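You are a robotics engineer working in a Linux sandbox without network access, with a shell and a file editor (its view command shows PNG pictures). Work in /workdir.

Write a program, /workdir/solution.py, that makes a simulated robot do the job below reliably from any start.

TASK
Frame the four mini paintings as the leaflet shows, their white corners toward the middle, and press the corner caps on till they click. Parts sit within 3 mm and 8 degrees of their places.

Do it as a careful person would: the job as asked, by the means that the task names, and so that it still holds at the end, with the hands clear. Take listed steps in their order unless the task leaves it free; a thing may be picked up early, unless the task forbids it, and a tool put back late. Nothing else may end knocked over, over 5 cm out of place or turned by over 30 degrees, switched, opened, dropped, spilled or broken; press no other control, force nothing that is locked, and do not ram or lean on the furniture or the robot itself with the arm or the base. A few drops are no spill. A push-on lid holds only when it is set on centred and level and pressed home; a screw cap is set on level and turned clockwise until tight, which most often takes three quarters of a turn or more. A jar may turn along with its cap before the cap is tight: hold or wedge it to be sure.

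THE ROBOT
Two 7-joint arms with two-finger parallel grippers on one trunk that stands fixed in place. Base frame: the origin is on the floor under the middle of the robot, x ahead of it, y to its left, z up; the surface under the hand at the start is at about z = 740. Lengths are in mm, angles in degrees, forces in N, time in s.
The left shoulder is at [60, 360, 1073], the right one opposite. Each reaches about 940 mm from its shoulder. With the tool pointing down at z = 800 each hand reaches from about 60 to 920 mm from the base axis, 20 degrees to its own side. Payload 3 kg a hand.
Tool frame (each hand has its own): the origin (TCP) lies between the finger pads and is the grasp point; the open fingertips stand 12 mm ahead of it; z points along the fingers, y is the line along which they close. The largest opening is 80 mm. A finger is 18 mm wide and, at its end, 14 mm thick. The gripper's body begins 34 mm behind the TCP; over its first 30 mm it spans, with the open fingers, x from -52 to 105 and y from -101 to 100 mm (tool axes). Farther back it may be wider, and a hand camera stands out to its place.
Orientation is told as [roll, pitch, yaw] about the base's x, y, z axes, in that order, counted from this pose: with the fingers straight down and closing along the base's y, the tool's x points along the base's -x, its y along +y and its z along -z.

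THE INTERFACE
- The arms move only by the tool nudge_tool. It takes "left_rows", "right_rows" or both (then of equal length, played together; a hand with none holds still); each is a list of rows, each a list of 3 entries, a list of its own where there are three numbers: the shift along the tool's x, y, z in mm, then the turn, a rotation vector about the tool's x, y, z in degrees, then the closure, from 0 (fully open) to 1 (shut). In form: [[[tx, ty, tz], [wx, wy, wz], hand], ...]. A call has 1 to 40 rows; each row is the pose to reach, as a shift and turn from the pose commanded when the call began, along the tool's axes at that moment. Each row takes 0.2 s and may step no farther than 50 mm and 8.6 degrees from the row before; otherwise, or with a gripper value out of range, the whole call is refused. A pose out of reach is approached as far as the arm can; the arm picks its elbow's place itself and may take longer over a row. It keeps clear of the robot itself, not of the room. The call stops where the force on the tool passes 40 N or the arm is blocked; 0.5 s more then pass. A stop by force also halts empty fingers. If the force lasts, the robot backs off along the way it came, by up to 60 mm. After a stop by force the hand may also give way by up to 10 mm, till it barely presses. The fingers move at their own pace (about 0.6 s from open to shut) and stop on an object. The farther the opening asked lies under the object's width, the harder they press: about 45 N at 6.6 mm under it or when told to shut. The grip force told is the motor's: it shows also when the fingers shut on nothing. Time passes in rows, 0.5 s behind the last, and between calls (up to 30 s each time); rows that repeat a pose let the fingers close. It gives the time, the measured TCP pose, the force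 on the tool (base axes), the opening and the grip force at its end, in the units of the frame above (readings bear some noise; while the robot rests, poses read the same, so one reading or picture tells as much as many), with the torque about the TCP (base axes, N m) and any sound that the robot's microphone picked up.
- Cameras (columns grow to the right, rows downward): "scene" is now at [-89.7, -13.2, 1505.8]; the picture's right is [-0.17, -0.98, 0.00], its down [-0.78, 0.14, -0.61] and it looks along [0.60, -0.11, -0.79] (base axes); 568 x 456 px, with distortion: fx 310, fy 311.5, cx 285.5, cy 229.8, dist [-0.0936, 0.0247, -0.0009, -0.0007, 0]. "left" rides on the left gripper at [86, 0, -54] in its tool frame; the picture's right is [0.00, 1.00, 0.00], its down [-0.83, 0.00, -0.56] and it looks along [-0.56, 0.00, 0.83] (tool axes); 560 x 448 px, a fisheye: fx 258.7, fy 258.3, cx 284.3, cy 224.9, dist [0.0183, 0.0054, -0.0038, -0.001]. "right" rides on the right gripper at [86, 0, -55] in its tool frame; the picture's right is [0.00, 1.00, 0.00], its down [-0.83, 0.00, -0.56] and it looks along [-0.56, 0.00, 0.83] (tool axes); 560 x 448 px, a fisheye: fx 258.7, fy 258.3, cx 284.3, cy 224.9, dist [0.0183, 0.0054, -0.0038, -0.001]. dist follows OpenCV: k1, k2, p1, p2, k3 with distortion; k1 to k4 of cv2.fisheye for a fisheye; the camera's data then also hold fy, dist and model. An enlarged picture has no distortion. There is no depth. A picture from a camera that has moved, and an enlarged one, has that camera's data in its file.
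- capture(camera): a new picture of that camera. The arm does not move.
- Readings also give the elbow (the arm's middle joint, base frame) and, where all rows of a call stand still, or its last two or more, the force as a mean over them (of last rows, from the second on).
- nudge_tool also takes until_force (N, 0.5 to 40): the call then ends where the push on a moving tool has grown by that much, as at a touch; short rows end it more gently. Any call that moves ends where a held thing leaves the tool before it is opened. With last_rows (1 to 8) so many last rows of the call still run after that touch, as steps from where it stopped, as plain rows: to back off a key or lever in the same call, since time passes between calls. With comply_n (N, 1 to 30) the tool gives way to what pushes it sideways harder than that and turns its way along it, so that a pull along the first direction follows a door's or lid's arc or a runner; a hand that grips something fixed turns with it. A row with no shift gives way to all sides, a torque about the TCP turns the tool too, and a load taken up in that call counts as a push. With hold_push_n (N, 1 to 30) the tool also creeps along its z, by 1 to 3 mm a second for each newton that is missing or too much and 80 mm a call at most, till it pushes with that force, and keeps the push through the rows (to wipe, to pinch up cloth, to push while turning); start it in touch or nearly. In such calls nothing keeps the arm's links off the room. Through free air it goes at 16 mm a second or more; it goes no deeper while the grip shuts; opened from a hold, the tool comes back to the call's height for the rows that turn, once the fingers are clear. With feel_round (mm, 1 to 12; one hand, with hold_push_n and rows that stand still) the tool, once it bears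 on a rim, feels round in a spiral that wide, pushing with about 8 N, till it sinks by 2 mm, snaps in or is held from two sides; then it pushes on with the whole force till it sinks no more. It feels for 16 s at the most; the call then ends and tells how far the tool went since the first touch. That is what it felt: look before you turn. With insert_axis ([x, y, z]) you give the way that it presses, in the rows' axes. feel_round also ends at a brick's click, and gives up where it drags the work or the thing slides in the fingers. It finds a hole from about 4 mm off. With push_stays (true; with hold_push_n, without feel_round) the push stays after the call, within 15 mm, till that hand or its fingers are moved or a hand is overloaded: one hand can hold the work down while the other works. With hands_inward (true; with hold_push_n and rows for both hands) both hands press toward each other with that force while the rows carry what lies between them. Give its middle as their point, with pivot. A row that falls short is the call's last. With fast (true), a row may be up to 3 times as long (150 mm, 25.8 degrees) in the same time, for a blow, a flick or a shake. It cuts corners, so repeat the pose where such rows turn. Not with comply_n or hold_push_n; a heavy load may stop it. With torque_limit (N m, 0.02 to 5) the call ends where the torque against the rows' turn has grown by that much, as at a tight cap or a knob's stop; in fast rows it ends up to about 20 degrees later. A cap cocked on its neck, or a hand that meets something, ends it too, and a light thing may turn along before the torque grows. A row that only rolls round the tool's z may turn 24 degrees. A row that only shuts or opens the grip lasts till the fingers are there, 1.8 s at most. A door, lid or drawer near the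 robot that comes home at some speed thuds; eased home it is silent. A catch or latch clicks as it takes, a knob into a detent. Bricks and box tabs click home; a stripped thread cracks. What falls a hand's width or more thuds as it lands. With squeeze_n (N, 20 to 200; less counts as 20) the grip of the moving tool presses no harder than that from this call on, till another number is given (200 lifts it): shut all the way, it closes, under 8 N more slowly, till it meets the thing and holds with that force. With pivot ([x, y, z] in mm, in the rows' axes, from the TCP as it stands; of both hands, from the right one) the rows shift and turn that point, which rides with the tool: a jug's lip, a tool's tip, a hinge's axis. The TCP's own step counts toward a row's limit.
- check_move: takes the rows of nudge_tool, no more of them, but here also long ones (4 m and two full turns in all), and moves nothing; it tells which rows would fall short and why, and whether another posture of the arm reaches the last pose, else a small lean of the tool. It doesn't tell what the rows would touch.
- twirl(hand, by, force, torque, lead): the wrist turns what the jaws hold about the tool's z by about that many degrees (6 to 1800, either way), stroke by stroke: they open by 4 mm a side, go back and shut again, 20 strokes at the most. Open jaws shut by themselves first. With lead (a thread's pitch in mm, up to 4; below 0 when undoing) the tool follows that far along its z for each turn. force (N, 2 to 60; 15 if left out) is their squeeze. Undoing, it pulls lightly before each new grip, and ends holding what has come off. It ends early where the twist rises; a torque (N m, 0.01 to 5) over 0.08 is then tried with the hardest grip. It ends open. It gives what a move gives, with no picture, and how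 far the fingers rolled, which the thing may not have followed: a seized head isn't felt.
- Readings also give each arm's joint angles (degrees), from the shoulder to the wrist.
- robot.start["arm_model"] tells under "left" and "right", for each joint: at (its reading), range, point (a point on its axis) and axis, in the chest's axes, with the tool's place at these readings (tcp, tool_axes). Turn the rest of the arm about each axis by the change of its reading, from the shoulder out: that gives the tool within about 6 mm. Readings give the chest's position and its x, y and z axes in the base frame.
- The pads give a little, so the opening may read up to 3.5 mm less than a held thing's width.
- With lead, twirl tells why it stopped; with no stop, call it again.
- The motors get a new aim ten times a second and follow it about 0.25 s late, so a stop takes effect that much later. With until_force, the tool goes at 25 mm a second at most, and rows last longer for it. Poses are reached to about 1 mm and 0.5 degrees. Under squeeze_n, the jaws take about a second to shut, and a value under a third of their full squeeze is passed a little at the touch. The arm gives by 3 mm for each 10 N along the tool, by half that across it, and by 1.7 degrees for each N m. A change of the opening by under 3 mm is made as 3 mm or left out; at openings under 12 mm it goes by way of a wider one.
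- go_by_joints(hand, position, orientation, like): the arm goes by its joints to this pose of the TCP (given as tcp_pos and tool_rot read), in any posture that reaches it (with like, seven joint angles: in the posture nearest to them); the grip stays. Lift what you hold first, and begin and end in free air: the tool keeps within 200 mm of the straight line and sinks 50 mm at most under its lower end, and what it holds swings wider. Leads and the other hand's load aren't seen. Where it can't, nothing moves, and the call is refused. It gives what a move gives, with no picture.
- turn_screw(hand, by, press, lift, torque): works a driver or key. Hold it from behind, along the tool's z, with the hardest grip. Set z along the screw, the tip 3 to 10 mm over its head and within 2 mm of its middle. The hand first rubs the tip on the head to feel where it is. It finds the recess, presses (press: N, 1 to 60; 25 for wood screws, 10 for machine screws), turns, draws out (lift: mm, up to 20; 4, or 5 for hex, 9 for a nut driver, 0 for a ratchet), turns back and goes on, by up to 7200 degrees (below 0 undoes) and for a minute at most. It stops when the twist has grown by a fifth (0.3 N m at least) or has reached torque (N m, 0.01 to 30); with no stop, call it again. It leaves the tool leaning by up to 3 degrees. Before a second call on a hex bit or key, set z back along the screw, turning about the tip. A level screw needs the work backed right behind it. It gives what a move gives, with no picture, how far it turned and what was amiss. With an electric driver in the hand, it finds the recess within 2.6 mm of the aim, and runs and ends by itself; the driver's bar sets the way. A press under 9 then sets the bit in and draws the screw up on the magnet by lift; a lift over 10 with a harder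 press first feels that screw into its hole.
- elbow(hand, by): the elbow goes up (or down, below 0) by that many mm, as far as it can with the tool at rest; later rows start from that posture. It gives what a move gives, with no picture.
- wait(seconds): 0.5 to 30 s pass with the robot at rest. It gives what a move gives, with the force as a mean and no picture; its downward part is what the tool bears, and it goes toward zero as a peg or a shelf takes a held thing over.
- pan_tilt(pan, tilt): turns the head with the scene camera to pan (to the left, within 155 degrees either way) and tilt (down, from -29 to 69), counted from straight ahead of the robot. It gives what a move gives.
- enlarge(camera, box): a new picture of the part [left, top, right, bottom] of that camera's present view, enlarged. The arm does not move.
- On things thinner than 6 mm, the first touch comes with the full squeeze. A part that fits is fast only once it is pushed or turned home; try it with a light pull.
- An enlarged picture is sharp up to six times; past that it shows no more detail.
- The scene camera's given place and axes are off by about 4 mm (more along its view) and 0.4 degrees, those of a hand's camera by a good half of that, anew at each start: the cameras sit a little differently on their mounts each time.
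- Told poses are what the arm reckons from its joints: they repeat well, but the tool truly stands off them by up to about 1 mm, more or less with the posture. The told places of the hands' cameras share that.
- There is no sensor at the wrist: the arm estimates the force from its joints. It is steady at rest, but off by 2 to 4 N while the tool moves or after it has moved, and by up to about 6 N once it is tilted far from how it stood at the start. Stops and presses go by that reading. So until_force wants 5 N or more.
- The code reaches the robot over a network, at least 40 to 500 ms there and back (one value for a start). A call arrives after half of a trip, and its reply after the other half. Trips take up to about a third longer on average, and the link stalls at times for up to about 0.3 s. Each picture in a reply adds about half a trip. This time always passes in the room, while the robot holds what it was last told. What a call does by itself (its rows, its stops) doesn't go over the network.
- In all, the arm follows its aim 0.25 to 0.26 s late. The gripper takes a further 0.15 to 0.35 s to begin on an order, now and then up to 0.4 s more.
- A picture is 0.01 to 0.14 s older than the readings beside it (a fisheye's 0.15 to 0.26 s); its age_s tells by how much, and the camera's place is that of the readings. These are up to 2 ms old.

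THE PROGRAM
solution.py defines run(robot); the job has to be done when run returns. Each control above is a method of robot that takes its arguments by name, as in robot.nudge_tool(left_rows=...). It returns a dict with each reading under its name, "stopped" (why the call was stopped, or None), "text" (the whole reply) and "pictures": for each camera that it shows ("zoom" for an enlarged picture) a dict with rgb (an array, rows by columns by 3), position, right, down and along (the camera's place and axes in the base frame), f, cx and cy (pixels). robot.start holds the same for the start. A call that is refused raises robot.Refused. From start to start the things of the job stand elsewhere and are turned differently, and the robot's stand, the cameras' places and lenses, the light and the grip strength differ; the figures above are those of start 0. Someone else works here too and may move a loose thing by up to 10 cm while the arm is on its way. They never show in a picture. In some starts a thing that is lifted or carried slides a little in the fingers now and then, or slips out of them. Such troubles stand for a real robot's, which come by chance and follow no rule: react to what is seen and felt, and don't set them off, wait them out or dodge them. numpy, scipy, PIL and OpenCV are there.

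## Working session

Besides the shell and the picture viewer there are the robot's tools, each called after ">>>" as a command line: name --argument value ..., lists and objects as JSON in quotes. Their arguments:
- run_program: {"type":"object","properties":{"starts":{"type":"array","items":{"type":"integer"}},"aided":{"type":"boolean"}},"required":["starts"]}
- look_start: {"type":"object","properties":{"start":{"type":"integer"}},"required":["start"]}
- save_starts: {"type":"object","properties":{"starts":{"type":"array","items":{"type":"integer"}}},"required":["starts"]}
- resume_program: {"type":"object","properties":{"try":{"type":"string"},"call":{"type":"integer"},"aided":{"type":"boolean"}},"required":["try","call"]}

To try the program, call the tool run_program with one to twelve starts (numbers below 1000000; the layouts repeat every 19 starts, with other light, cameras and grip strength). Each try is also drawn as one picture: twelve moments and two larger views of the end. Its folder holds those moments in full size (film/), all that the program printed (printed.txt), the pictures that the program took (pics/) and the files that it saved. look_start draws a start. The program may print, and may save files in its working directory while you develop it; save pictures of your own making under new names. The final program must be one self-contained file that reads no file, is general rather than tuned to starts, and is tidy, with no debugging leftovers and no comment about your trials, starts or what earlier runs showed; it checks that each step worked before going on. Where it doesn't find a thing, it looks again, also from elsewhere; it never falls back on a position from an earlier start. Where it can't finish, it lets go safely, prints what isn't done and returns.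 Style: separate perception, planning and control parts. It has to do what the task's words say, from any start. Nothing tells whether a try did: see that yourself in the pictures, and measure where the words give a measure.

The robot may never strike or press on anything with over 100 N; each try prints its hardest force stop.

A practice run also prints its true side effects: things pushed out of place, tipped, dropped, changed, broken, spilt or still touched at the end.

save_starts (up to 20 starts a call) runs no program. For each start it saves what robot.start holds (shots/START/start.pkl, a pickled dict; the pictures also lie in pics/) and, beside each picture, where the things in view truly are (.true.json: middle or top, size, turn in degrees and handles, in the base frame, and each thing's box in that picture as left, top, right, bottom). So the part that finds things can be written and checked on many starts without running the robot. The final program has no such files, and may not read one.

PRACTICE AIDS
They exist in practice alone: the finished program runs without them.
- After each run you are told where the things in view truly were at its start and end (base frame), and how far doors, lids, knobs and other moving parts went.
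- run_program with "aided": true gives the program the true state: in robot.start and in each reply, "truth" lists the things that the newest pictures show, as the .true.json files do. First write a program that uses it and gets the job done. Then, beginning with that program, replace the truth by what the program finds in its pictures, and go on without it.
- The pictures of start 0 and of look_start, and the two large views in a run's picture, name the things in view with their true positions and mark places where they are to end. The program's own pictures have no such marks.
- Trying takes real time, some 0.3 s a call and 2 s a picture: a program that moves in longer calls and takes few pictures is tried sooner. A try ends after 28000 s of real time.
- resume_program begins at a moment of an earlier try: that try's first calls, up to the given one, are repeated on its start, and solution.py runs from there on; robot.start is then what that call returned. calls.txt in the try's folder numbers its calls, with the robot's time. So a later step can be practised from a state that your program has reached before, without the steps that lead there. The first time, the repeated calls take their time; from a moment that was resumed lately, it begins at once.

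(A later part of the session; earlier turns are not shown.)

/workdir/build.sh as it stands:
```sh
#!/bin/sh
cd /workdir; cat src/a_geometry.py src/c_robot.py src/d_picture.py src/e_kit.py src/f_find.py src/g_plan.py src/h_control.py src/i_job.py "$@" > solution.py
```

View /workdir/runs/021_start43/film.png

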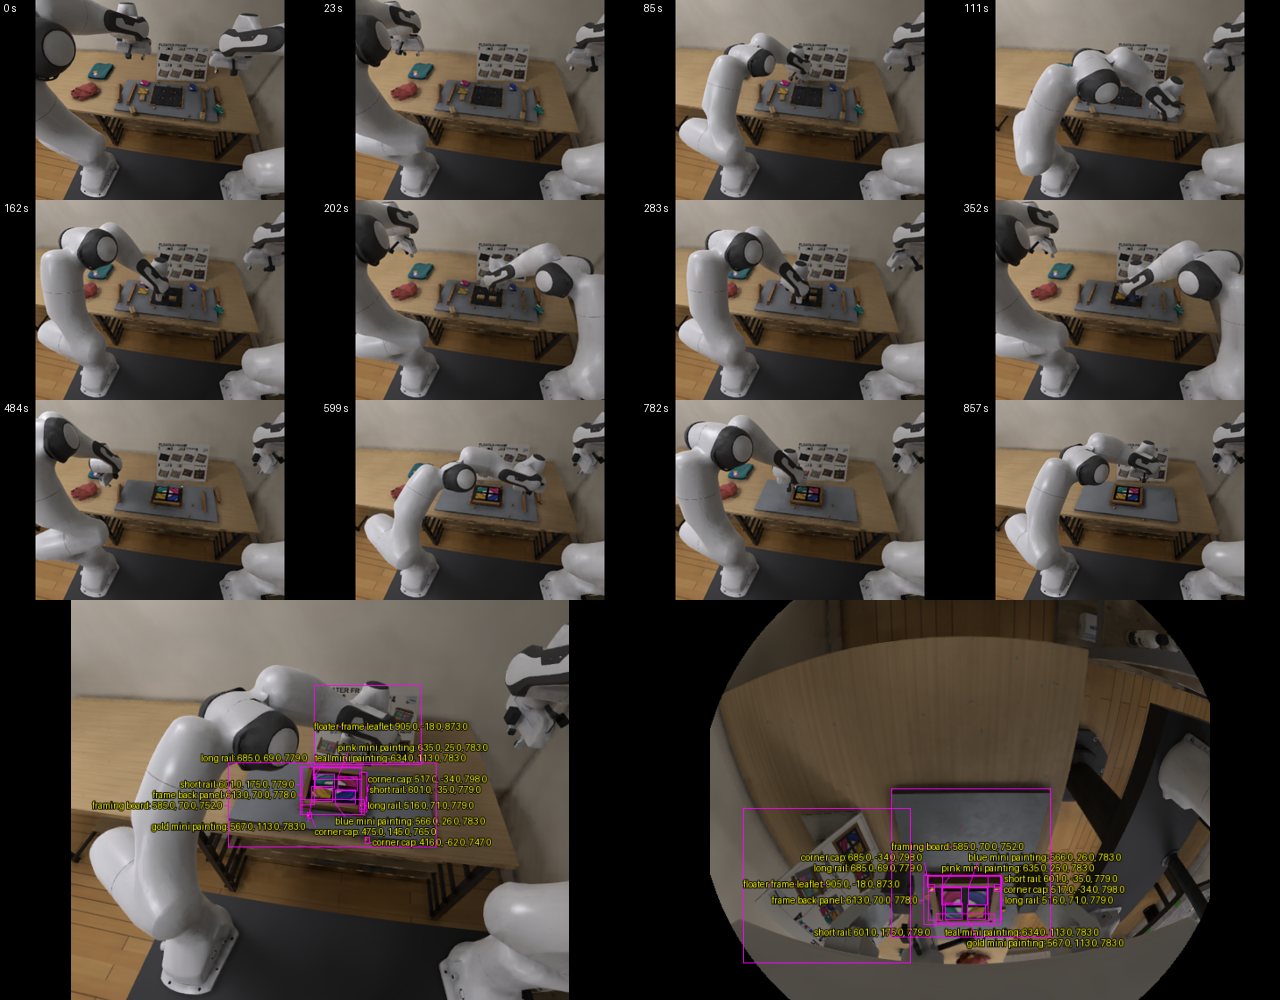

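```bash
cd /workdir && cat src/h_control.py src/i_job.py | head -400
```

```text
# ======================================================================================
# Control: the hands
# ======================================================================================

class Setback(Exception):
    """A step went otherwise than planned. The job then looks again and tries anew."""


@dataclass
class Load:
    """A part between the jaws, with the tool's pose in the part's frame."""

    part: Part
    grip: np.ndarray
    width: float
    tries: int = 0


class Hand:
    """One arm with its gripper and its camera. pose is where the tool is, aim where it was last told to be."""

    def __init__(self, robot, side):
        self.robot, self.side = robot, side
        self.outward = 1 if side == 'left' else -1
        self.kinematics = Kinematics(robot.start, side)
        self.reach = Reach(self.kinematics)
        self.load, self.parked, self.opening, self.clicks = None, False, 80.0, 0
        self.read(robot.start)
        self.aim = self.pose
        self.lens = robot.start['pictures'][side]
        self.mount = self.told_mount = inverse(self.pose) @ told_frame(self.lens)
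        self.grey, self.pad_pictures, self.calibrated = np.full(3, 100.0), [], False

    def read(self, reply):
        angles = Rotation.from_euler('xyz', reply[f'{self.side}_tool_rot'], degrees=True)
        self.pose = pose(angles.as_matrix() @ TOOL_DOWN, reply[f'{self.side}_tcp_pos'])
        self.gap = reply[f'{self.side}_finger_gap']
        self.joints = np.array(reply[f'{self.side}_joint angles'])
        self.clicks += any(line.startswith('heard') and ('snap' in line or 'click' in line)
                           for line in reply['text'].splitlines())
        if self.load:
            self.load.part.frame = self.pose @ inverse(self.load.grip)

    def here(self):
        """The aim that would leave the tool where it is, without pressing on anything."""
        return pose(self.aim[:3, :3], self.pose[:3, 3])

    def body(self):
        """The hand and its load, in the tool's frame."""
        if self.load:
            return HAND + finger_boxes(self.gap) + self.load.part.kind.box.moved(inverse(self.load.grip))
        return HAND + finger_boxes(*sorted((self.gap, self.opening)))

    def holds_load(self):
        return -4 < self.gap - self.load.width < 2.5

    def check_load(self):
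        if self.load and not self.holds_load():
            raise Setback('the part has slipped')

    def rows(self, path):
        rows, before = [], np.zeros(3)
        for step in inverse(self.aim) @ np.array(path):
            short = rotvec(step)
            before = min(short, short - 360 * unit(short), key=lambda vector: np.linalg.norm(vector - before))
            rows.append([step[:3, 3].tolist(), before.tolist(), 1 - self.opening / 80])
        return {f'{self.side}_rows': rows}

    def can_follow(self, path):
        try:
            return 'every row is in reach' in self.robot.check_move(**self.rows(path))['text']
        except self.robot.Refused:
            return False

    def play(self, path, **options):
        """One call of nudge_tool. Returns why it was stopped, or None."""
        reply = self.robot.nudge_tool(**self.rows(path), **options)
        self.read(reply)
        self.aim = self.pose if reply['stopped'] or 'hold_push_n' in options else path[-1]
        self.parked = False
        return reply['stopped']

    def glide(self, path, **options):
        """One call through free air. What the arm misses the last pose by is made up for in the next call."""
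        stopped = self.play(path, **options)
        distance, angle = apart(self.pose, self.aim)
        self.aim = mixed(self.aim, self.pose, 0.4) if distance < 1.2 and angle < 1 else self.pose
        return stopped

    def go(self, *path, pace=45.0):
        """Go through the poses of a free path."""
        steps = dense([self.aim, *path], pace) + [path[-1]]
        for rows in (steps[first:first + 32] for first in range(0, len(steps), 32)):
            stopped = self.glide(rows)
            if not stopped and 3 < apart(self.pose, rows[-1])[0] < 15:
                stopped = self.glide(dense([self.aim, rows[-1]], pace) + rows[-1:])
            self.check_load()
            distance, angle = apart(self.pose, rows[-1])
            if stopped or distance > 6 or angle > 3:
                self.reach.failed.append(path[-1])
                raise Setback(stopped or 'the arm fell short')

    def align(self, goal):
        """Go to a pose nearby as exactly as the arm can, and let the fingers get to their opening."""
        for _ in range(3):
            self.go(goal, pace=15)
            if max(apart(self.pose, goal)) < 0.4 and (self.load or abs(self.gap - self.opening) < 1):
                break

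    def lower(self, goal, force):
        """Go slowly toward a pose until the hand meets that force. Returns how far it stays above the pose."""
        self.play(dense([self.aim, goal], 2.5)[:40], until_force=force)
        self.check_load()
        return self.pose[2, 3] - goal[2, 3]

    def press(self, depth, force):
        """Push straight down with a force, or as hard as aiming that much deeper does."""
        self.play(dense([self.here(), raised(self.here(), -depth)], 2.5), until_force=force)

    def lean(self, way):
        """Aim a few millimetres beside where the load is held fast, so that the arm's give presses it that way."""
        self.play([shift(*step * way) @ self.here() for step in (0, 1.2, 2.4, 3.6, 3.6)])

    def rub(self, offsets, force):
        """Go through level offsets from here while bearing down with a force."""
        self.play([shift(*offset) @ self.aim for offset in offsets], hold_push_n=force)

    def feel_round(self, radius):
        """Bear down on what the load rests on and circle until it sinks."""
        self.play([self.aim] * 3, hold_push_n=10, feel_round=radius, insert_axis=(-self.aim[2, :3]).tolist())
        self.check_load()

    def set_opening(self, opening, **options):
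        self.opening = float(np.clip(opening, 0, 80))
        self.play([self.aim], **options)

    def grip(self, load):
        """Shut the jaws on a part. Returns whether they came to rest at its width."""
        self.set_opening(0, squeeze_n=45 if load.part.kind.slender else 30)
        if self.gap > load.width + 0.5:
            self.set_opening(0)
        self.load = load
        load.part.held = self.holds_load()
        if not load.part.held:
            self.load = None
        return load.part.held

    def release(self, opening):
        self.load.part.held, self.load = False, None
        for _ in range(3):
            self.set_opening(opening)
            if self.gap > opening - 1.2:
                break

    def raise_elbow(self):
        """Lift the elbow again if it has swung out to the side."""
        if abs(self.joints[2]) > 35:
            self.read(self.robot.elbow(hand=self.side, by=200))

    def enlarged(self, points):
        whole = Picture(self.lens, self.pose @ self.mount)
        pixels = whole.project(points)[0]
        middle, half = (pixels.min(0) + pixels.max(0)) / 2, np.clip(np.ptp(pixels, axis=0).max() / 2, 40, 150)
        low = np.clip(middle - half, 0, whole.size - 2 * half)
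        return self.robot.enlarge(camera=self.side, box=[int(v) for v in (*low, *(low + 2 * half))])['pictures']['zoom']

    def look(self, points=None):
        """A picture from the hand's camera, enlarged to the given points if there are any."""
        shot = self.robot.capture(camera=self.side)['pictures'][self.side] if points is None else self.enlarged(points)
        blinds = (finger_boxes(self.gap).grown(0.5) + PALM).moved(self.pose)
        return Picture(shot, self.pose @ self.mount, blinds, self.grey)

    def calibrate(self):
        """Work out where the camera truly sits, from how it has seen the wide open fingers, now and before."""
        for side in (-1, 1):
            pad = Boxes.spanning((-12, 12, *sorted((side * 34, side * 56)), -9, 15)).moved(self.pose)
            self.pad_pictures.append(Picture(self.enlarged(pad.corners()), self.told_mount))
        seen, score = find_pads(self.pad_pictures)
        self.mount = inverse(seen) @ self.told_mount
        self.calibrated = score > 0.7 and len(self.pad_pictures) >= 4


# ======================================================================================
# Control: the job
# ======================================================================================

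class Unfinished(Exception):
    """The job cannot go on."""


class Job:
    SURVEY_POINTS = ((-110, 150), (70, 150), (70, 380), (-110, 380))
    LOOK_HEIGHTS = (70, 28, 28, 28)
    SPREAD_STROKE = (20, 40, 58, 63, 66, 68, 69.3, 69.3, 69.3, 67, 63, 50, 25, 0)
    MOST_STEPS = 120

    def __init__(self, robot):
        self.robot = robot
        self.hands = [Hand(robot, side) for side in ('left', 'right')]
        self.scene = Scene(find_board_roughly(Picture(robot.start['pictures']['scene']))[0])
        self.planner = Planner(self.scene, self.hands)
        self.survey_distances = iter((300, 250, 340, 280, 230, 320))
        self.falls, self.tight_places = [], []

    # ---------------------------------------------------------------------------------- moving about

    def travel(self, hand, goal, *then):
        """Bring a hand to a pose, if it can also go on from there through the poses in then."""
        other = self.planner.other(hand)
        if not other.parked and not other.load:
            self.park(other)
        if not self.follow_route(hand, goal, *then):
            hand.reach.failed.append(goal)
            raise Setback('no way there')

    def follow_route(self, hand, goal, *then):
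        for path in itertools.islice(self.planner.routes(hand, goal), 4):
            if hand.can_follow([*path, *then]):
                hand.go(*path)
                hand.raise_elbow()
                return True
        return False

    def park(self, hand):
        if not any(self.follow_route(hand, goal) for goal in self.planner.parking(hand)):
            raise Setback('no way to the side')
        hand.parked = True

    def rise(self, hand, height):
        """Lift a hand straight up, slowly at first."""
        start = hand.here()
        hand.go(*[raised(start, step) for step in (3, 8, 16) if step < height], raised(start, height), pace=25)

    def recover(self):
        """After a setback, find out what the hands still hold and bring them clear of the table."""
        for hand in self.hands:
            if hand.parked:
                continue
            hand.glide([hand.here()] * 5)
            if hand.load and hand.gap < 4:
                self.falls.append((hand, np.array([*hand.load.part.frame[:2, 3], self.scene.board[2, 3] + 20])))
                self.scene.parts.remove(hand.load.part)
                hand.load = None
            elif hand.load and not hand.holds_load():
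                hand.load.width, hand.load.tries = hand.gap, MOST_TRIES
            lowest = apply(hand.aim, hand.body().corners())[:, 2].min() - self.scene.board[2, 3]
            if lowest < CRUISE_HEIGHT - 10:
                hand.glide(dense([hand.aim, raised(hand.aim, CRUISE_HEIGHT - lowest)], 10))

    # ---------------------------------------------------------------------------------- looking

    def view(self, hand, point, distance, earlier=()):
        """Bring a hand's camera to look at a point, from another side than in the earlier pictures."""
        hand.opening = 80.0
        for _ in range(3):
            cost, tool = self.planner.view(hand, point, distance, earlier)
            try:
                if np.isfinite(cost):
                    return self.travel(hand, tool)
            except Setback:
                self.recover()
        raise Setback('no view')

    def best_viewer(self, point, distance):
        return min(self.hands, key=lambda hand: self.planner.view(hand, point, distance)[0] + hand.parked)

    def look_round(self, hand, distance):
        """Pictures of a hand's half of the table. The first ones also serve to calibrate its camera."""
        taken = []
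        for x, y in self.SURVEY_POINTS:
            try:
                self.view(hand, apply(self.scene.board, (x, y * hand.outward, 5)), distance)
            except Setback:
                continue
            if not hand.calibrated:
                hand.calibrate()
            taken.append((hand.look(), hand.mount))
        for picture, mount in taken:
            picture.frame = picture.frame @ inverse(mount) @ hand.mount
        return [picture for picture, _ in taken]

    def survey(self, distance):
        """Look over the table with both hands, and find the board, the leaflet and all loose parts anew."""
        scene = self.scene
        pictures = {hand: self.look_round(hand, distance) for hand in self.hands}
        views = [picture for hand in self.hands for picture in pictures[hand]]
        scene.parts = [part for part in scene.parts if part.place is not None]
        board = register(views, scene.surveyed_board, scene.lying()) if views else scene.board
        if support(BOARD, board, views, scene.lying())[0] < 0.3:
            return self.overview()
        scene.move_board(board, surveyed=True)
        for hand in self.hands:
            if pictures[hand]:
                hand.grey = np.median([board_grey(picture, board) for picture in pictures[hand]], axis=0)
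            for picture in pictures[hand]:
                picture.grey = hand.grey
        leaflet = find_leaflet(views, board)
        if leaflet is not None:
            scene.leaflet = leaflet_boxes().moved(inverse(board) @ leaflet)
        scene.parts += find_parts(views, scene, scene.spots())

    def overview(self):
        """Look for the board with the head's camera, with the hands out of its way."""
        self.withdraw()
        found = []
        for pan in (-20, 20, 0):
            self.robot.pan_tilt(pan=pan, tilt=52)
            found.append(find_board_roughly(Picture(self.robot.capture(camera='scene')['pictures']['scene'])))
        self.scene.move_board(max(found, key=lambda entry: entry[1])[0], surveyed=True)

    def anchor(self, picture):
        """Make the scene agree with where a picture shows the board."""
        scene = self.scene
        board = fit(BOARD, scene.surveyed_board, [picture], (1.5, 1.5, 0.6, 0.01, 0.01, 0.15), (4, 2.5, 1.2), scene.lying())
        if support(BOARD, board, [picture], scene.lying())[0] > 0.3:
            scene.move_board(board)

    def search_near(self, hand, point):
        """Look for the missing parts round a point, first from where the hand is and then from several sides."""
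        scene, pictures, missing = self.scene, [], len(self.scene.missing())
        for distance, least in ((None, 0.55), (240, 0.5), (200, 0.4), (200, 0.0)):
            if distance:
                self.view(hand, point, distance, pictures[1:])
            pictures.append(hand.look())
            self.anchor(pictures[-1])
            scene.parts += [part for part in find_parts(pictures, scene, scene.spots(point)) if scene.belief(part) > least]
            if len(scene.missing()) < missing:
                break

    def inspect(self, hand, part, pictures):
        """Take a close picture of a loose part, add it to the hand's pictures, and settle the part's pose by them.

        If the first one leaves a doubt, another is taken from a different side.
        """
        if not pictures:
            self.anchor(hand.look())
        pictures.append(hand.look(part.kind.box.grown(14).moved(part.frame).corners()))
        seen = examine(part, pictures, self.scene)
        if seen.score < clear_score(part.kind):
            hand.reach.failed.append(hand.pose)
            self.scene.refute(part)
            self.recover()
            self.search_near(hand, part.frame[:3, 3])
            raise Setback('the part is not where it was')
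        part.frame = seen.frame
        if seen.score < SURE_SCORE and len(pictures) == 1:
            self.view(hand, part.frame[:3, 3], 150, pictures)
            self.inspect(hand, part, pictures)

    # ---------------------------------------------------------------------------------- taking a part

    def choose(self, parts):
        """The loose part to deal with next: one that lies well, near the hand at work."""
        def trouble(part):
            distance = min(np.linalg.norm(part.frame[:2, 3] - hand.pose[:2, 3]) + 400 * hand.parked for hand in self.hands)
            off = self.scene.overhang(part) > -5
            return 2 * part.setbacks + (off or tilt(part.frame) > 5) - (part.detours > 0) + distance / 1000

        return min(parts, key=trouble)

    def fetch(self, part):
        """Go to a loose part, looking at it on the way down, and take it."""
        def hidden(hand, tool):
            return not part.kind.slender and self.planner.hidden(hand, tool, part.frame[:3, 3]) > 0.3

        move, pictures = self.planner.first_move(part), {hand: [] for hand in self.hands}
        if move is None or self.scene.place_under(part) or hidden(move.hand, raised(move.hold.tool, self.LOOK_HEIGHTS[0])):
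            hand = move.hand if move else self.best_viewer(part.frame[:3, 3], 150)
            self.view(hand, part.frame[:3, 3], 150)
            self.inspect(hand, part, pictures[hand])
            if self.scene.place_under(part):
                return self.confirm(hand, part, *self.scene.place_under(part))
            move = self.planner.first_move(part)
        for height in self.LOOK_HEIGHTS:
            if move is None:
                break
            hand = move.hand
            hand.opening = move.hold.opening
            self.travel(hand, raised(move.hold.tool, height), move.hold.tool)
            if not (pictures[hand] and hidden(hand, hand.pose)):
                self.inspect(hand, part, pictures[hand])
            if self.scene.place_under(part):
                self.rise(hand, 85 - height)
                return self.confirm(hand, part, *self.scene.place_under(part))
            move = self.planner.first_move(part)
            if move and move.hand is hand and height < 40 and in_line(move.hold.tool, hand.pose):
                return self.drag(move, part) if move.dragged else self.take(hand, part, move.hold)
        raise Setback('no good hold')

    def take(self, hand, part, hold):
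        hand.opening = hold.opening
        hand.align(raised(hold.tool, 24))
        if hand.lower(hold.tool, 8) < 2.5:
            miss = (inverse(hold.tool) @ hand.pose)[:3, 3] * (1, 0, 1)
            if hand.grip(Load(part, hold.grip @ shift(*miss), hold.width)):
                return self.rise(hand, 30)
            hand.set_opening(hold.opening)
        hand.reach.failed.append(hold.tool)
```

```bash
cd /workdir && cat src/h_control.py src/i_job.py | tail -n +401; cat dev/dbg.py
```

```text
        raise Setback('the jaws did not get the part')

    def drag(self, move, part):
        """Draw a part over the table under the tips of the shut fingers."""
        hand, pull = move.hand, (move.target - part.frame)[:3, 3]
        hand.align(raised(move.hold.tool, 10))
        if abs(hand.lower(raised(move.hold.tool, -5), 6) - 5) > 4:
            raise Setback('the fingers did not come down on the part')
        start = hand.pose
        hand.rub(np.outer([0, 0, *np.linspace(0, 1, 12), 1], pull), 6)
        part.frame = shift(*(hand.pose - start)[:2, 3]) @ part.frame
        part.detours += 1
        self.rise(hand, 45)

    # ---------------------------------------------------------------------------------- bringing it somewhere

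    def deliver(self, hand):
        """Make one move with the part that a hand holds."""
        move = self.planner.next_move(hand)
        if move is None:
            raise Unfinished(f'there is nowhere to put a {hand.load.part.kind.name}')
        if move.place is not None:
            self.fit_in(move)
        elif move.takeover is not None:
            self.hand_over(move)
        else:
            self.set_down(move)

    def check_grip(self, hand, pictures):
        load = hand.load
        grip, score = measure_grip(load.part.kind, hand.pose, load.grip, pictures)
        if score > 0.3:
            load.grip, load.part.frame = grip, hand.pose @ inverse(grip)

    def set_down(self, move):
        """Put the held part on a free spot. If it keeps touching too early, it hangs lower in the jaws than it seemed."""
        hand, load, part = move.hand, move.hand.load, move.hand.load.part
        tool = move.target @ load.grip
        self.travel(hand, raised(tool, 22), tool)
        load.tries += 1
        if hand.lower(raised(tool, -1), 6) > 3 + 3 * load.tries:
            hand.reach.failed.append(tool)
            raise Setback('the spot is not free')
        hand.release(move.opening)
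        part.frame = at_rest(part.kind, part.frame, self.scene.board)
        part.detours += 1
        self.rise(hand, 45)

    def hand_over(self, move):
        giver, taker, load = move.hand, self.planner.other(move.hand), move.hand.load
        kind, hold = load.part.kind, move.takeover
        self.travel(giver, move.target @ load.grip)
        taker.opening = hold.opening
        tool = load.part.frame @ hold.grip
        self.travel(taker, tool @ shift(z=-60), tool)
        screens = (HAND + finger_boxes(giver.gap)).moved(giver.pose)
        frame = fit(kind.shape, load.part.frame, [taker.look()], (3, 3, 3, 2, 2, 2), (6, 4, 2, 1), screens)
        tool = frame @ hold.grip
        taker.align(tool @ shift(z=-25))
        taker.lower(tool, 8)
        if apart(taker.pose, tool)[0] > 3 or not taker.grip(Load(load.part, hold.grip, hold.width)):
            load.part.held = True
            taker.set_opening(hold.opening)
            taker.go(taker.aim @ shift(z=-60), pace=15)
            taker.reach.failed.append(tool)
            raise Setback('the other hand did not get the part')
        giver.release(move.opening)
        load.part.held = True
        giver.go(giver.aim @ shift(z=-15), giver.aim @ shift(z=-70), pace=20)
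        self.park(giver)

    def sight_place(self, hand, end):
        """Measure the held part and the board in the same pictures. Returns where the part has to go."""
        kind, scene = hand.load.part.kind, self.scene
        if kind.slender:
            focus = apply(hand.pose, grid([0, 95], [-25, 25], [0, 40]))
        else:
            focus = (kind.box.grown(6).moved(hand.load.part.frame) + kind.box.grown(10).moved(scene.board @ end)).corners()
        pictures = [hand.look(), hand.look(focus)]
        self.check_grip(hand, pictures)
        occluders = scene.lying().grown(0.5) + hand.load.part.solids.grown(1)
        scene.move_board(fit(BOARD, scene.surveyed_board, pictures, (2, 2, 1, 0.01, 0.01, 0.2), (4, 2.5, 1.2), occluders))
        board = fit(BOARD, scene.board, pictures, (1, 1, 1, 0.3, 0.3, 0.1), (2, 1.2, 1), occluders)
        if kind is CAP or kind.slender:
            near = pictures[0].eye if kind.slender else hand.pose[:3, 3]
            tip = min((board @ shift(*pin) for pin in PINS if pin[2] == POST_TOP), key=lambda tip: np.linalg.norm(tip[:3, 3] - near))
            picture = hand.look(Boxes(tip, (12, 12, 6)).corners()) if kind.slender else pictures[1]
            post, score = find_post(tip, [picture], hand.load.part.solids)
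            board = post @ inverse(tip) @ board if score > 0.45 else board
        return board @ end

    def fit_in(self, move):
        """Set the held part on its place, let go, and see that it sits there."""
        hand, load = move.hand, move.hand.load
        part, kind = load.part, load.part.kind
        end, planned = inverse(self.scene.board) @ move.target, move.target @ load.grip
        outward = unit((move.target - self.scene.board)[:3, 3] * (1, 1, 0))
        self.travel(hand, shift(*-26 * outward * kind.slender) @ raised(planned, kind.lead + 14), planned)
        load.tries += 1
        target = self.sight_place(hand, end)
        tool = target @ load.grip
        if not in_line(tool, planned, 6, 6) or abs(tool - planned)[2, 3] > 5:
            return
        if kind.slender:
            hand.go(raised(tool, kind.lead + 14), pace=15)
        hand.align(raised(tool, kind.lead + 3))
        hand.clicks = 0
        if kind.slender:
            sunk = self.sink_rail(hand, move.place, tool, outward)
        else:
            sunk = self.sink(hand, tool, 5.5 if kind is CAP else 3.0) or hand.clicks
        if not sunk:
            return self.rise(hand, (raised(tool, kind.lead + 14) - hand.pose)[2, 3])
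        target = shift(*(hand.pose - tool)[:2, 3]) @ target
        if kind is CAP:
            self.press_cap(hand)
        if kind.slender:
            self.release_rail(hand, outward, move.opening)
        else:
            hand.release(move.opening)
        if kind is CAP and hand.clicks:
            self.scene.seat(part, move.place)
        self.rise(hand, 60)
        if part.place is None:
            self.confirm(hand, part, move.place, target)

    def sink(self, hand, tool, slack, beyond=4.0):
        """Lower the held part over its pins, feeling for them if need be. Returns whether it got to within slack."""
        if hand.lower(raised(tool, -beyond), 7) - beyond < slack:
            return True
        hand.feel_round(3)
        if (hand.pose - tool)[2, 3] < slack:
            return True
        return hand.lower(raised(hand.aim, (tool - hand.aim)[2, 3] - beyond), 7) - beyond < slack

    def sink_rail(self, hand, place, tool, outward):
        """Thread a rail on its posts, and lean it outward on them as it goes down, so that the laps clear each other.

        A short rail that still stops on the long ones is put aside until their ends have been spread.
        """
        if not self.sink(hand, raised(tool, 14.5), 3.0, 0.0):
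            return False
        hand.lean(outward)
        hand.lower(raised(hand.aim, (tool - hand.aim)[2, 3] - 4), 11)
        sunk = (hand.pose - tool)[2, 3] < 4.5
        if not sunk and hand.load.part.kind is SHORT_RAIL:
            hand.load.tries = MOST_TRIES
            self.tight_places.append(place)
        return sunk

    def release_rail(self, hand, outward, opening):
        """Let go of a rail while it leans outward on both posts, and then bring both fingers clear of it."""
        hand.lean(outward)
        middle = hand.here()
        hand.release(opening)
        hand.align(middle)

    def spread(self, place):
        """Push the long rails' ends outward with the shut fingers, to make room for a short rail at a place."""
        hand, tool = self.planner.spreading(place, max(self.SPREAD_STROKE))
        hand.opening = 0.0
        self.travel(hand, raised(tool, 45), tool)
        hand.align(raised(tool, 28))
        if hand.lower(tool, 8) < 3:
            hand.glide([tool @ shift(side * step) for side in (1, -1) for step in self.SPREAD_STROKE])
        self.rise(hand, 45)

    def press_cap(self, hand):
        """Push the held cap down until it has clicked."""
        hand.press(14, 20)
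        if not hand.clicks:
            hand.press(22, 30)

    def confirm(self, hand, part, place, target):
        """See whether a part that was let go sits on its place. It is pressed if it stands proud or has yet to click."""
        kind = part.kind
        for pressed in (False, True):
            pictures = [hand.look(kind.box.grown(10).moved(target).corners())] + [hand.look() for _ in range(kind.slender)]
            seen = find_seated(part, target, pictures, self.scene)
            proud = (apply(seen.frame, kind.box.corners()) - apply(target, kind.box.corners()))[:, 2].max()
            there = seen.score > (SURE_SCORE if kind is CAP else 0.45) and in_line(seen.frame, target, 3.5, 30)
            if there and (pressed and abs(proud) < 1.5 if kind is CAP else proud < 2.8):
                return self.scene.seat(part, place)
            if pressed or not there:
                break
            if self.press_home(hand, seen) and kind is CAP:
                return self.scene.seat(part, place)
        part.frame = seen.frame
        raise Setback('the part does not sit on its place')

    def press_home(self, hand, part):
        """Press twice on the highest part of a part's top with the shut fingers. Returns whether it clicked."""
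        start, kind = hand.aim, part.kind
        tops = apply(part.frame, grid([-0.5, 0.5] if kind.slender else [0], [0], [1]) * kind.half)
        tool = pose(swing(start[:3, 2], -EZ) @ start[:3, :3], tops[np.argmax(tops[:, 2])] + 12 * EZ)
        hand.opening, hand.clicks = 0.0, 0
        hand.go(raised(tool, 40))
        hand.align(raised(tool, 8))
        for depth in (kind.lead + 24, 20):
            hand.press(depth, 30 if kind is CAP else 15)
        hand.go(raised(tool, 40), start)
        return hand.clicks > 0

    # ---------------------------------------------------------------------------------- the whole

    def advance(self):
        """Take the next step: bring a held part somewhere, fetch a loose one, or look for one."""
        holder = next((hand for hand in self.hands if hand.load), None)
        if holder:
            self.deliver(holder)
        elif self.falls:
            self.search_near(*self.falls.pop())
        elif self.tight_places:
            self.spread(self.tight_places.pop())
        elif self.scene.due():
            part = self.choose(self.scene.due())
            if part.setbacks > 12:
                raise Unfinished(f'a {part.kind.name} cannot be taken')
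            part.setbacks += 1
            self.fetch(part)
            part.setbacks -= 1
        else:
            distance = next(self.survey_distances, None)
            if distance is None:
                raise Unfinished('a part cannot be found')
            self.survey(distance)

    def assemble(self):
        for _ in range(self.MOST_STEPS):
            if not self.scene.step():
                return
            try:
                self.advance()
            except (Setback, self.robot.Refused):
                self.recover()
        raise Unfinished('too many tries failed')

    def let_go(self, hand):
        """Put down whatever a hand still holds: on a free spot or, failing that, right below it."""
        for _ in range(3):
            move = hand.load and self.planner.putting_away(hand)
            try:
                if move:
                    self.set_down(move)
            except Setback:
                self.recover()
        if hand.load:
            floor = raised(hand.aim, (self.scene.board - hand.aim)[2, 3] - 20)
            hand.glide(dense([hand.aim, floor], 10)[:40], until_force=6)
            hand.release(hand.gap + 10)
            self.recover()

    def withdraw(self):
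        """Bring both hands off to the sides, as far as they can get there."""
        for hand in self.hands * 2:
            try:
                if not hand.parked:
                    self.park(hand)
            except Setback:
                self.recover()

    def do(self):
        try:
            self.assemble()
        except Unfinished as reason:
            for hand in self.hands:
                self.let_go(hand)
            left = [f'{len(self.scene.free_places(kind))} x {kind.name}' for kind in KINDS if self.scene.free_places(kind)]
            print(f'Not finished: {reason}. Not fitted: {", ".join(left)}.')
        self.withdraw()


def run(robot):
    Job(robot).do()


import pickle,time,os,traceback
np.set_printoptions(suppress=True,linewidth=200,precision=1)
LOG=open('log.txt','w'); G=dict(clock=0,n=0,truth=[],job=None,k=0)
def log(*a):
    print(f"{G['clock']:6.1f} #{G['n']}",*a,file=LOG); LOG.flush()
class Proxy:
    def __init__(s,r): s._r=r; s.start=r.start; s.Refused=r.Refused
    def __getattr__(s,name):
        f=getattr(s._r,name)
        def g(**kw):
            G['n']+=1
            try: o=f(**kw)
            except s.Refused as e: log('REFUSED',name,e); raise
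            G['clock']=o.get('clock',G['clock']); G['last']=o
            if o.get('truth'): G['truth']=o['truth']['things'] if isinstance(o['truth'],dict) else o['truth']
            if name=='check_move' and 'every row is in reach' not in o['text']: log('   check:',o['text'][:300].replace('\n',' | '))
            if name in('elbow','go_by_joints','pan_tilt'): log('   ',name,kw)
            return o
        return g
_play=Hand.play
def play(self,path,**kw):
    r=_play(self,path,**kw); o=G['last']; k=self.side
    extra=[l for l in o['text'].split('\n') if not l.startswith(('left_','right_','chest','head pan','clock','left joints','right joints'))]
    log('     ',k[0],'n',len(path),'to',path[-1][:3,3],'err',(self.pose-path[-1])[:3,3],round(apart(self.pose,path[-1])[1],1),'F',o[k+'_contact_force'],'gap',self.gap,'q',self.joints.round().astype(int),{k:v for k,v in kw.items() if k!='insert_axis'} or '',(r or '').replace('the force on the tool changed by as much as was asked','TOUCH').split('; the commanded')[0],extra or '')
    return r
Hand.play=play
def draw(pic,items,gamma=0.7):
    im=(255*(pic.rgb[...,::-1]/255.)**gamma).astype(np.uint8).copy()
    for it in items:
        m=Match(it[0],it[1],pic,it[2] if len(it)>2 else Boxes(),1.0)
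        for uv,a in zip(m.pixels,m.agreement(it[1])):
            cv2.circle(im,tuple((uv*16).astype(int)),16,(0,255,0) if a>0.4 else (0,0,255),-1,cv2.LINE_AA,4)
    return im
def keep(name,pic,items=()):
    G['k']+=1; n=f"d{G['n']:04d}_{name}.jpg"; cv2.imwrite(n,draw(pic,items)); return n
def dump(name,obj):
    pickle.dump(obj,open(f"p{G['n']:04d}_{name}.pkl",'wb'))
def bare(p): return dict(frame=p.frame,rgb=p.rgb.astype(np.uint8),focal=p.focal,centre=p.centre,model=p.model,dist=p.dist,blinds=(p.blinds.frames,p.blinds.halves),grey=p.grey)
def bx(b): return (b.frames,b.halves)
def where(frame):
    b=inverse(G['job'].scene.board)@frame
    return f'{b[:3,3]} y{heading(frame):.0f} t{tilt(frame):.0f}'
def near_truth(frame):
    T=[t for t in G['truth'] if 'centre' in t]
    if not T: return ''
    t=min(T,key=lambda t:np.linalg.norm(frame[:3,3]-t['centre']))
    return f"| true {t['name']} d{frame[:3,3]-t['centre']} y{t.get('yaw')} t{t.get('tilt')}"
def wrap(owner,name,after=None,before=None):
    f=getattr(owner,name) if not isinstance(owner,dict) else owner[name]
    def g(*a,**k):
        if before: before(*a,**k)
        r=f(*a,**k)
        if after: after(r,*a,**k)
        return r
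    if isinstance(owner,dict): owner[name]=g
    else: setattr(owner,name,g)
def _sb(self,*a):
    Exception.__init__(self,*a); log('SETBACK',*a,[f.name for f in traceback.extract_stack()[-6:-1] if f.name!='g'])
Setback.__init__=_sb
def show_move(m):
    if m is None: return 'NONE'
    h=m.hold
    return f"{m.hand.side[0]} c{m.cost:.1f} p{pitch_of(h.tool):.0f} r{roll_of(h.tool):.0f} w{h.width:.0f}/{h.opening:.0f} g{h.grip[:3,3]} "+('drag' if m.dragged else 'fit' if m.place is not None else 'hand' if m.takeover is not None else 'down')+' '+where(m.target)
def state():
    j=G['job']; sc=j.scene
    return dict(board=sc.board,datum=sc.surveyed_board,leaflet=bx(sc.leaflet),parts=[(p.kind.name,p.frame,p.score,p.place,p.held,p.detours,p.setbacks) for p in sc.parts],
        hands=[dict(pose=h.pose,aim=h.aim,joints=h.joints,gap=h.gap,opening=h.opening,parked=h.parked,mount=h.mount,grey=h.grey,failed=h.reach.failed,load=h.load and (sc.parts.index(h.load.part),h.load.grip,h.load.width,h.load.tries)) for h in j.hands])
M=globals()
wrap(Planner,'first_move',lambda r,s,p:(log('  first',show_move(r)),r is None and dump('noplan',state())))
wrap(Planner,'next_move',lambda r,s,h:log('  next',show_move(r)))
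wrap(Job,'fetch',before=lambda s,p:(log('FETCH',p.kind.name,where(p.frame)),dump('state',state())))
wrap(Job,'survey',lambda r,s,*a:[log('board',s.scene.board[:3,3],round(heading(s.scene.board),2),'mounts',[(inverse(h.told_mount)@h.mount)[:3,3] for h in s.hands])],before=lambda s,*a:log('SURVEY',a))
def _fp(r,pics,sc,spots):
    for p in r: log('  found',p.kind.name,f'{p.score:.2f}',where(p.frame),near_truth(p.frame))
    dump('find',([bare(p) for p in pics],state(),spots)); dump('truth',G['truth'])
wrap(M,'find_parts',_fp)
def _ex(r,part,pics,sc):
    board,occ=sc.board,sc.screens(part)
    log('  examine',f'{r.score:.2f}',where(r.frame),'moved',(r.frame-part.frame)[:3,3],keep('ex',pics[-1],[(r.kind.shape,r.frame,occ)]),near_truth(r.frame))
    dump('ex',(part.kind.name,part.frame,[bare(p) for p in pics],board,bx(occ),G['truth'])); dump('exs',(sc.parts.index(part),state()))
wrap(M,'examine',_ex)
def _mg(r,kind,tool,grip,pics):
    d=inverse(tool)@(tool@inverse(r[0])); d0=inverse(grip)
    log('  grip',f'{r[1]:.2f}','slid',(d-d0)[:3,3],rotvec(d@grip),near_truth(tool@inverse(r[0]))); G['held']=(kind.shape,tool@inverse(r[0])); G['pics']=pics
    dump('grip',(kind.name,tool,grip,[bare(p) for p in pics],G['job'].scene.board,G['truth']))
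wrap(M,'measure_grip',_mg)
def _fpo(r,tip,pics,occ): log('  post',f'{r[1]:.2f}',(r[0]-tip)[:3,3],keep('post',pics[-1],[(POST_TIP,r[0],occ)])); G['post']=(POST_TIP,r[0],occ); dump('post',(tip,[bare(p) for p in pics],bx(occ)))
wrap(M,'find_post',_fpo)
def _sp0(s,h,end): G['b0']=s.scene.board; G['post']=None
def _sp(r,s,h,end):
    b=r@inverse(end); occ=s.scene.lying()+h.load.part.solids
    log('  sight','board',(s.scene.board-G['b0'])[:3,3],'target',(r-G['b0']@end)[:3,3],f"sup {support(BOARD,b,G['pics'],occ)[0]:.2f}",keep('sight',G['pics'][-1],[G['held'],G['post'] or (BOARD,b,occ)]))
wrap(Job,'sight_place',_sp,_sp0)
def _fs(r,part,target,pics,sc):
    kind,occ=part.kind,sc.screens(part)
    log('  seated',f'{r.score:.2f}',(r.frame-target)[:3,3],rotvec(r.frame@inverse(target)),keep('seat',pics[0],[(kind.shape,r.frame,occ)]),near_truth(r.frame))
    dump('seat',(kind.name,target,[bare(p) for p in pics],bx(occ),G['truth']))
wrap(M,'find_seated',_fs)
wrap(Job,'sink',lambda r,s,h,t,*a:log('  sink',r,(h.pose-t)[:3,3]))
wrap(Job,'sink_rail',lambda r,s,h,pl,t,*a:log('  sinkrail',r,(h.pose-t)[:3,3]))
wrap(Job,'drag',before=lambda *a:log('DRAG'))
wrap(Scene,'seat',lambda r,s,p,*a:log('PLACED',p.kind.name,where(p.frame)))
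wrap(Job,'spread',before=lambda *a:log('SPREAD'))
def _lim(s):
    if G['clock']>G.get('limit',1600): raise Unfinished('dev time limit')
wrap(Job,'advance',before=_lim)
wrap(Job,'press_home',before=lambda *a:log('PRESS HOME'))
wrap(Job,'hand_over',before=lambda *a:log('HANDOVER'))
wrap(Job,'set_down',before=lambda *a:log('SETDOWN'))
wrap(Job,'search_near',before=lambda *a:log('SEARCH NEAR'))
def _b0(s,h,*a): G['b0']=G['job'].scene.board
wrap(Job,'anchor',lambda r,s,p:log('  anchor',(s.scene.board-G['b0'])[:3,3]),_b0)
def run(robot):
    t0=time.process_time()
    job=G['job']=Job(Proxy(robot))
    try: job.do()
    except Exception:
        log('CRASH',traceback.format_exc()); print('CRASH',traceback.format_exc()[-600:])
    log('END cpu',round(time.process_time()-t0))
    txt=open('log.txt').read()
    print('placed',txt.count('PLACED'),'setbacks',txt.count('SETBACK'),'clock',G['clock'])
```

```bash
cd /workdir && cp -r src src_v5 && ./build.sh dev/dbg.py && python3 -m py_compile solution.py && awk 'length>130{print FILENAME": "FNR}' src/*.py
```

```text
src/i_job.py: 304
```

>>> run_program --starts '[100,111,113,105]'

```text
start 100: the program ran to its end; ended at 726 s after 538 calls; force stops 0; side effects: none; picture: runs/022_start100/film.png
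truly, at the start (base frame, mm): spacer block middle [550.0, 249.0, 768.0], turned 5.0 degrees; teal mini painting middle [526.0, -308.0, 761.0], turned 54.0 degrees; spacer block middle [449.0, -184.0, 768.0], turned 172.0 degrees; pink mini painting middle [711.0, 266.0, 766.0], turned -105.0 degrees; spacer block middle [427.0, 291.0, 768.0], turned 32.0 degrees; blue mini painting middle [719.0, -123.0, 766.0], turned 4.0 degrees; spacer block middle [717.0, -221.0, 768.0], turned -119.0 degrees; gold mini painting middle [615.0, 260.0, 766.0], turned -90.0 degrees; long rail middle [585.0, 340.0, 770.0], turned 0.0 degrees; short rail middle [585.0, -200.0, 770.0], turned 0.0 degrees; long rail middle [583.0, 443.0, 766.0], turned 21.0 degrees; short rail middle [682.0, -322.0, 749.0], turned -176.0 degrees; corner cap middle [475.0, 145.0, 765.0], turned 100.0 degrees; corner cap middle [741.0, 158.0, 765.0], turned 75.0 degrees; corner cap middle [416.0, -62.0, 747.0], turned -23.0 degrees; corner cap middle [441.0, -97.0, 765.0], turned 52.0 degrees
truly, at the end (base frame, mm): teal mini painting middle [633.0, 115.0, 783.0], turned -91.0 degrees; pink mini painting middle [634.0, 27.0, 783.0], turned -90.0 degrees; blue mini painting middle [565.0, 27.0, 783.0], turned -90.0 degrees; gold mini painting middle [566.0, 113.0, 783.0], turned -91.0 degrees; long rail middle [516.0, 71.0, 779.0], turned -90.0 degrees; short rail middle [600.0, -34.0, 779.0], turned 0.0 degrees; long rail middle [685.0, 69.0, 779.0], turned -90.0 degrees; short rail middle [601.0, 175.0, 779.0], turned 0.0 degrees; corner cap middle [516.0, -34.0, 798.0], turned 62.0 degrees; corner cap middle [685.0, 174.0, 798.0], turned -25.0 degrees; corner cap middle [684.0, -34.0, 798.0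], turned 67.0 degrees; red long-sleeved shirt middle [562.0, 724.0, 765.0], its own corners (two of the hem, then the upper outer ends) [[614.0, 640.0, 743.0], [569.0, 845.0, 742.0], [544.0, 769.0, 743.0], [584.0, 694.0, 748.0]], the middle of its top edge [483.0, 740.0, 747.0], 16% lying open; folded teal painting shirt middle [830.0, 715.0, 771.0], turned -89.0 degrees; folded teal painting shirt middle [840.0, 719.0, 750.0], turned -91.0 degrees
placed 16 setbacks 2 clock 725.9

start 111: the program ran to its end; ended at 681 s after 506 calls; force stops 0; side effects: none; picture: runs/022_start111/film.png
truly, at the start (base frame, mm): spacer block middle [494.0, 176.0, 768.0], turned -61.0 degrees; teal mini painting middle [565.0, -170.0, 766.0], turned 90.0 degrees; spacer block middle [488.0, -170.0, 768.0], turned -94.0 degrees; pink mini painting middle [650.0, 210.0, 766.0], turned 90.0 degrees; spacer block middle [381.0, 205.0, 768.0], turned 50.0 degrees; blue mini painting middle [650.0, -170.0, 766.0], turned -90.0 degrees; spacer block middle [420.0, -170.0, 768.0], turned -85.0 degrees; gold mini painting middle [565.0, 210.0, 766.0], turned -90.0 degrees; long rail middle [535.0, 290.0, 770.0], turned 0.0 degrees; short rail middle [535.0, -250.0, 770.0], turned 0.0 degrees; long rail middle [552.0, 364.0, 770.0], turned -158.0 degrees; short rail middle [558.0, -372.0, 749.0], turned 1.0 degrees; corner cap middle [400.0, 274.0, 765.0], turned 163.0 degrees; corner cap middle [407.0, -54.0, 765.0], turned 87.0 degrees; corner cap middle [355.0, 11.0, 747.0], turned 101.0 degrees; corner cap middle [365.0, -59.0, 747.0], turned 143.0 degrees
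truly, at the end (base frame, mm): teal mini painting middle [585.0, 64.0, 783.0], turned -88.0 degrees; pink mini painting middle [585.0, -22.0, 783.0], turned -91.0 degrees; blue mini painting middle [516.0, -24.0, 783.0], turned -90.0 degrees; spacer block middle [585.0, -23.0, 777.0], turned -91.0 degrees; gold mini painting middle [516.0, 64.0, 783.0], turned -89.0 degrees; long rail middle [466.0, 21.0, 779.0], turned -90.0 degrees; short rail middle [551.0, -84.0, 779.0], turned 0.0 degrees; long rail middle [635.0, 20.0, 779.0], turned 90.0 degrees; short rail middle [551.0, 125.0, 779.0], turned -180.0 degrees; corner cap middle [467.0, -83.0, 798.0], turned 87.0 degrees; corner cap middle [635.0, -83.0, 798.0], turned 40.0 degrees; corner cap middle [467.0, 125.0, 798.0], turned 144.0 degrees; red long-sleeved shirt middle [511.0, 674.0, 765.0], its own corners (two of the hem, then the upper outer ends) [[563.0, 590.0, 743.0], [518.0, 795.0, 742.0], [493.0, 719.0, 743.0], [534.0, 644.0, 748.0]], the middle of its top edge [433.0, 691.0, 747.0], 16% lying open; folded teal painting shirt middle [780.0, 666.0, 771.0], turned -89.0 degrees; folded teal painting shirt middle [790.0, 670.0, 750.0], turned -91.0 degrees
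placed 16 setbacks 1 clock 680.8

start 113: the program ran to its end; ended at 720 s after 547 calls; force stops 0; side effects: none; picture: runs/022_start113/film.png
truly, at the start (base frame, mm): spacer block middle [515.0, 248.0, 763.0], turned 111.0 degrees; teal mini painting middle [715.0, -220.0, 766.0], turned 90.0 degrees; spacer block middle [623.0, -203.0, 768.0], turned -81.0 degrees; pink mini painting middle [814.0, 135.0, 766.0], turned 149.0 degrees; spacer block middle [541.0, 100.0, 768.0], turned 29.0 degrees; blue mini painting middle [800.0, -220.0, 766.0], turned -90.0 degrees; spacer block middle [548.0, -240.0, 768.0], turned 61.0 degrees; gold mini painting middle [699.0, 182.0, 766.0], turned 89.0 degrees; long rail middle [685.0, 240.0, 770.0], turned 0.0 degrees; short rail middle [685.0, -300.0, 770.0], turned 0.0 degrees; long rail middle [766.0, 303.0, 770.0], turned -165.0 degrees; short rail middle [700.0, -386.0, 770.0], turned -166.0 degrees; corner cap middle [518.0, -67.0, 747.0], turned 82.0 degrees; corner cap middle [518.0, -107.0, 747.0], turned 99.0 degrees; corner cap middle [538.0, 195.0, 765.0], turned 105.0 degrees; corner cap middle [578.0, 169.0, 765.0], turned -89.0 degrees
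truly, at the end (base frame, mm): spacer block middle [734.0, 14.0, 777.0], turned -91.0 degrees; teal mini painting middle [734.0, 14.0, 783.0], turned -91.0 degrees; pink mini painting middle [735.0, -74.0, 783.0], turned -89.0 degrees; blue mini painting middle [666.0, -74.0, 783.0], turned -90.0 degrees; gold mini painting middle [667.0, 15.0, 783.0], turned -90.0 degrees; long rail middle [616.0, -29.0, 779.0], turned 90.0 degrees; short rail middle [700.0, -134.0, 779.0], turned 0.0 degrees; long rail middle [785.0, -30.0, 779.0], turned 90.0 degrees; short rail middle [701.0, 75.0, 779.0], turned 180.0 degrees; corner cap middle [785.0, 74.0, 798.0], turned -125.0 degrees; corner cap middle [784.0, -134.0, 798.0], turned -57.0 degrees; corner cap middle [616.0, -133.0, 798.0], turned 90.0 degrees; corner cap middle [617.0, 75.0, 798.0], turned -89.0 degrees; red long-sleeved shirt middle [662.0, 624.0, 765.0], its own corners (two of the hem, then the upper outer ends) [[713.0, 540.0, 743.0], [668.0, 745.0, 742.0], [643.0, 669.0, 743.0], [684.0, 594.0, 748.0]], the middle of its top edge [583.0, 641.0, 747.0], 16% lying open
placed 16 setbacks 3 clock 719.8

start 105: the program ran to its end; ended at 912 s after 523 calls; force stops 0; side effects: none; picture: runs/022_start105/film.png
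truly, at the start (base frame, mm): spacer block middle [297.0, 233.0, 756.0], turned 94.0 degrees; teal mini painting middle [447.0, -213.0, 766.0], turned -75.0 degrees; spacer block middle [410.0, -402.0, 762.0], turned -97.0 degrees; pink mini painting middle [627.0, 166.0, 766.0], turned 69.0 degrees; spacer block middle [368.0, 133.0, 768.0], turned -117.0 degrees; blue mini painting middle [600.0, -220.0, 766.0], turned -90.0 degrees; spacer block middle [340.0, -249.0, 768.0], turned -73.0 degrees; gold mini painting middle [463.0, 140.0, 766.0], turned 67.0 degrees; long rail middle [485.0, 240.0, 770.0], turned 0.0 degrees; short rail middle [485.0, -300.0, 770.0], turned 0.0 degrees; long rail middle [500.0, 356.0, 749.0], turned 176.0 degrees; short rail middle [574.0, -401.0, 767.0], turned -41.0 degrees; corner cap middle [352.0, -181.0, 765.0], turned 92.0 degrees; corner cap middle [334.0, -24.0, 765.0], turned 62.0 degrees; corner cap middle [317.0, 35.0, 747.0], turned -88.0 degrees; corner cap middle [374.0, -148.0, 765.0], turned 157.0 degrees
truly, at the end (base frame, mm): spacer block middle [535.0, 15.0, 777.0], turned 90.0 degrees; teal mini painting middle [535.0, 15.0, 783.0], turned -90.0 degrees; pink mini painting middle [535.0, -74.0, 783.0], turned -90.0 degrees; spacer block middle [467.0, 15.0, 777.0], turned -88.0 degrees; blue mini painting middle [466.0, -74.0, 783.0], turned -90.0 degrees; gold mini painting middle [467.0, 15.0, 783.0], turned -88.0 degrees; long rail middle [416.0, -29.0, 779.0], turned -90.0 degrees; short rail middle [500.0, -134.0, 779.0], turned 0.0 degrees; long rail middle [585.0, -29.0, 779.0], turned 90.0 degrees; short rail middle [501.0, 75.0, 779.0], turned 0.0 degrees; corner cap middle [585.0, -133.0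, 798.0], turned 62.0 degrees; corner cap middle [417.0, 75.0, 798.0], turned 62.0 degrees; corner cap middle [585.0, 75.0, 798.0], turned 36.0 degrees; corner cap middle [417.0, -133.0, 798.0], turned 157.0 degrees; folded teal painting shirt middle [730.0, 616.0, 771.0], turned -89.0 degrees; red long-sleeved shirt middle [462.0, 624.0, 765.0], its own corners (two of the hem, then the upper outer ends) [[513.0, 540.0, 743.0], [468.0, 745.0, 742.0], [443.0, 669.0, 743.0], [484.0, 594.0, 748.0]], the middle of its top edge [383.0, 641.0, 747.0], 16% lying open
placed 16 setbacks 1 clock 911.6
```

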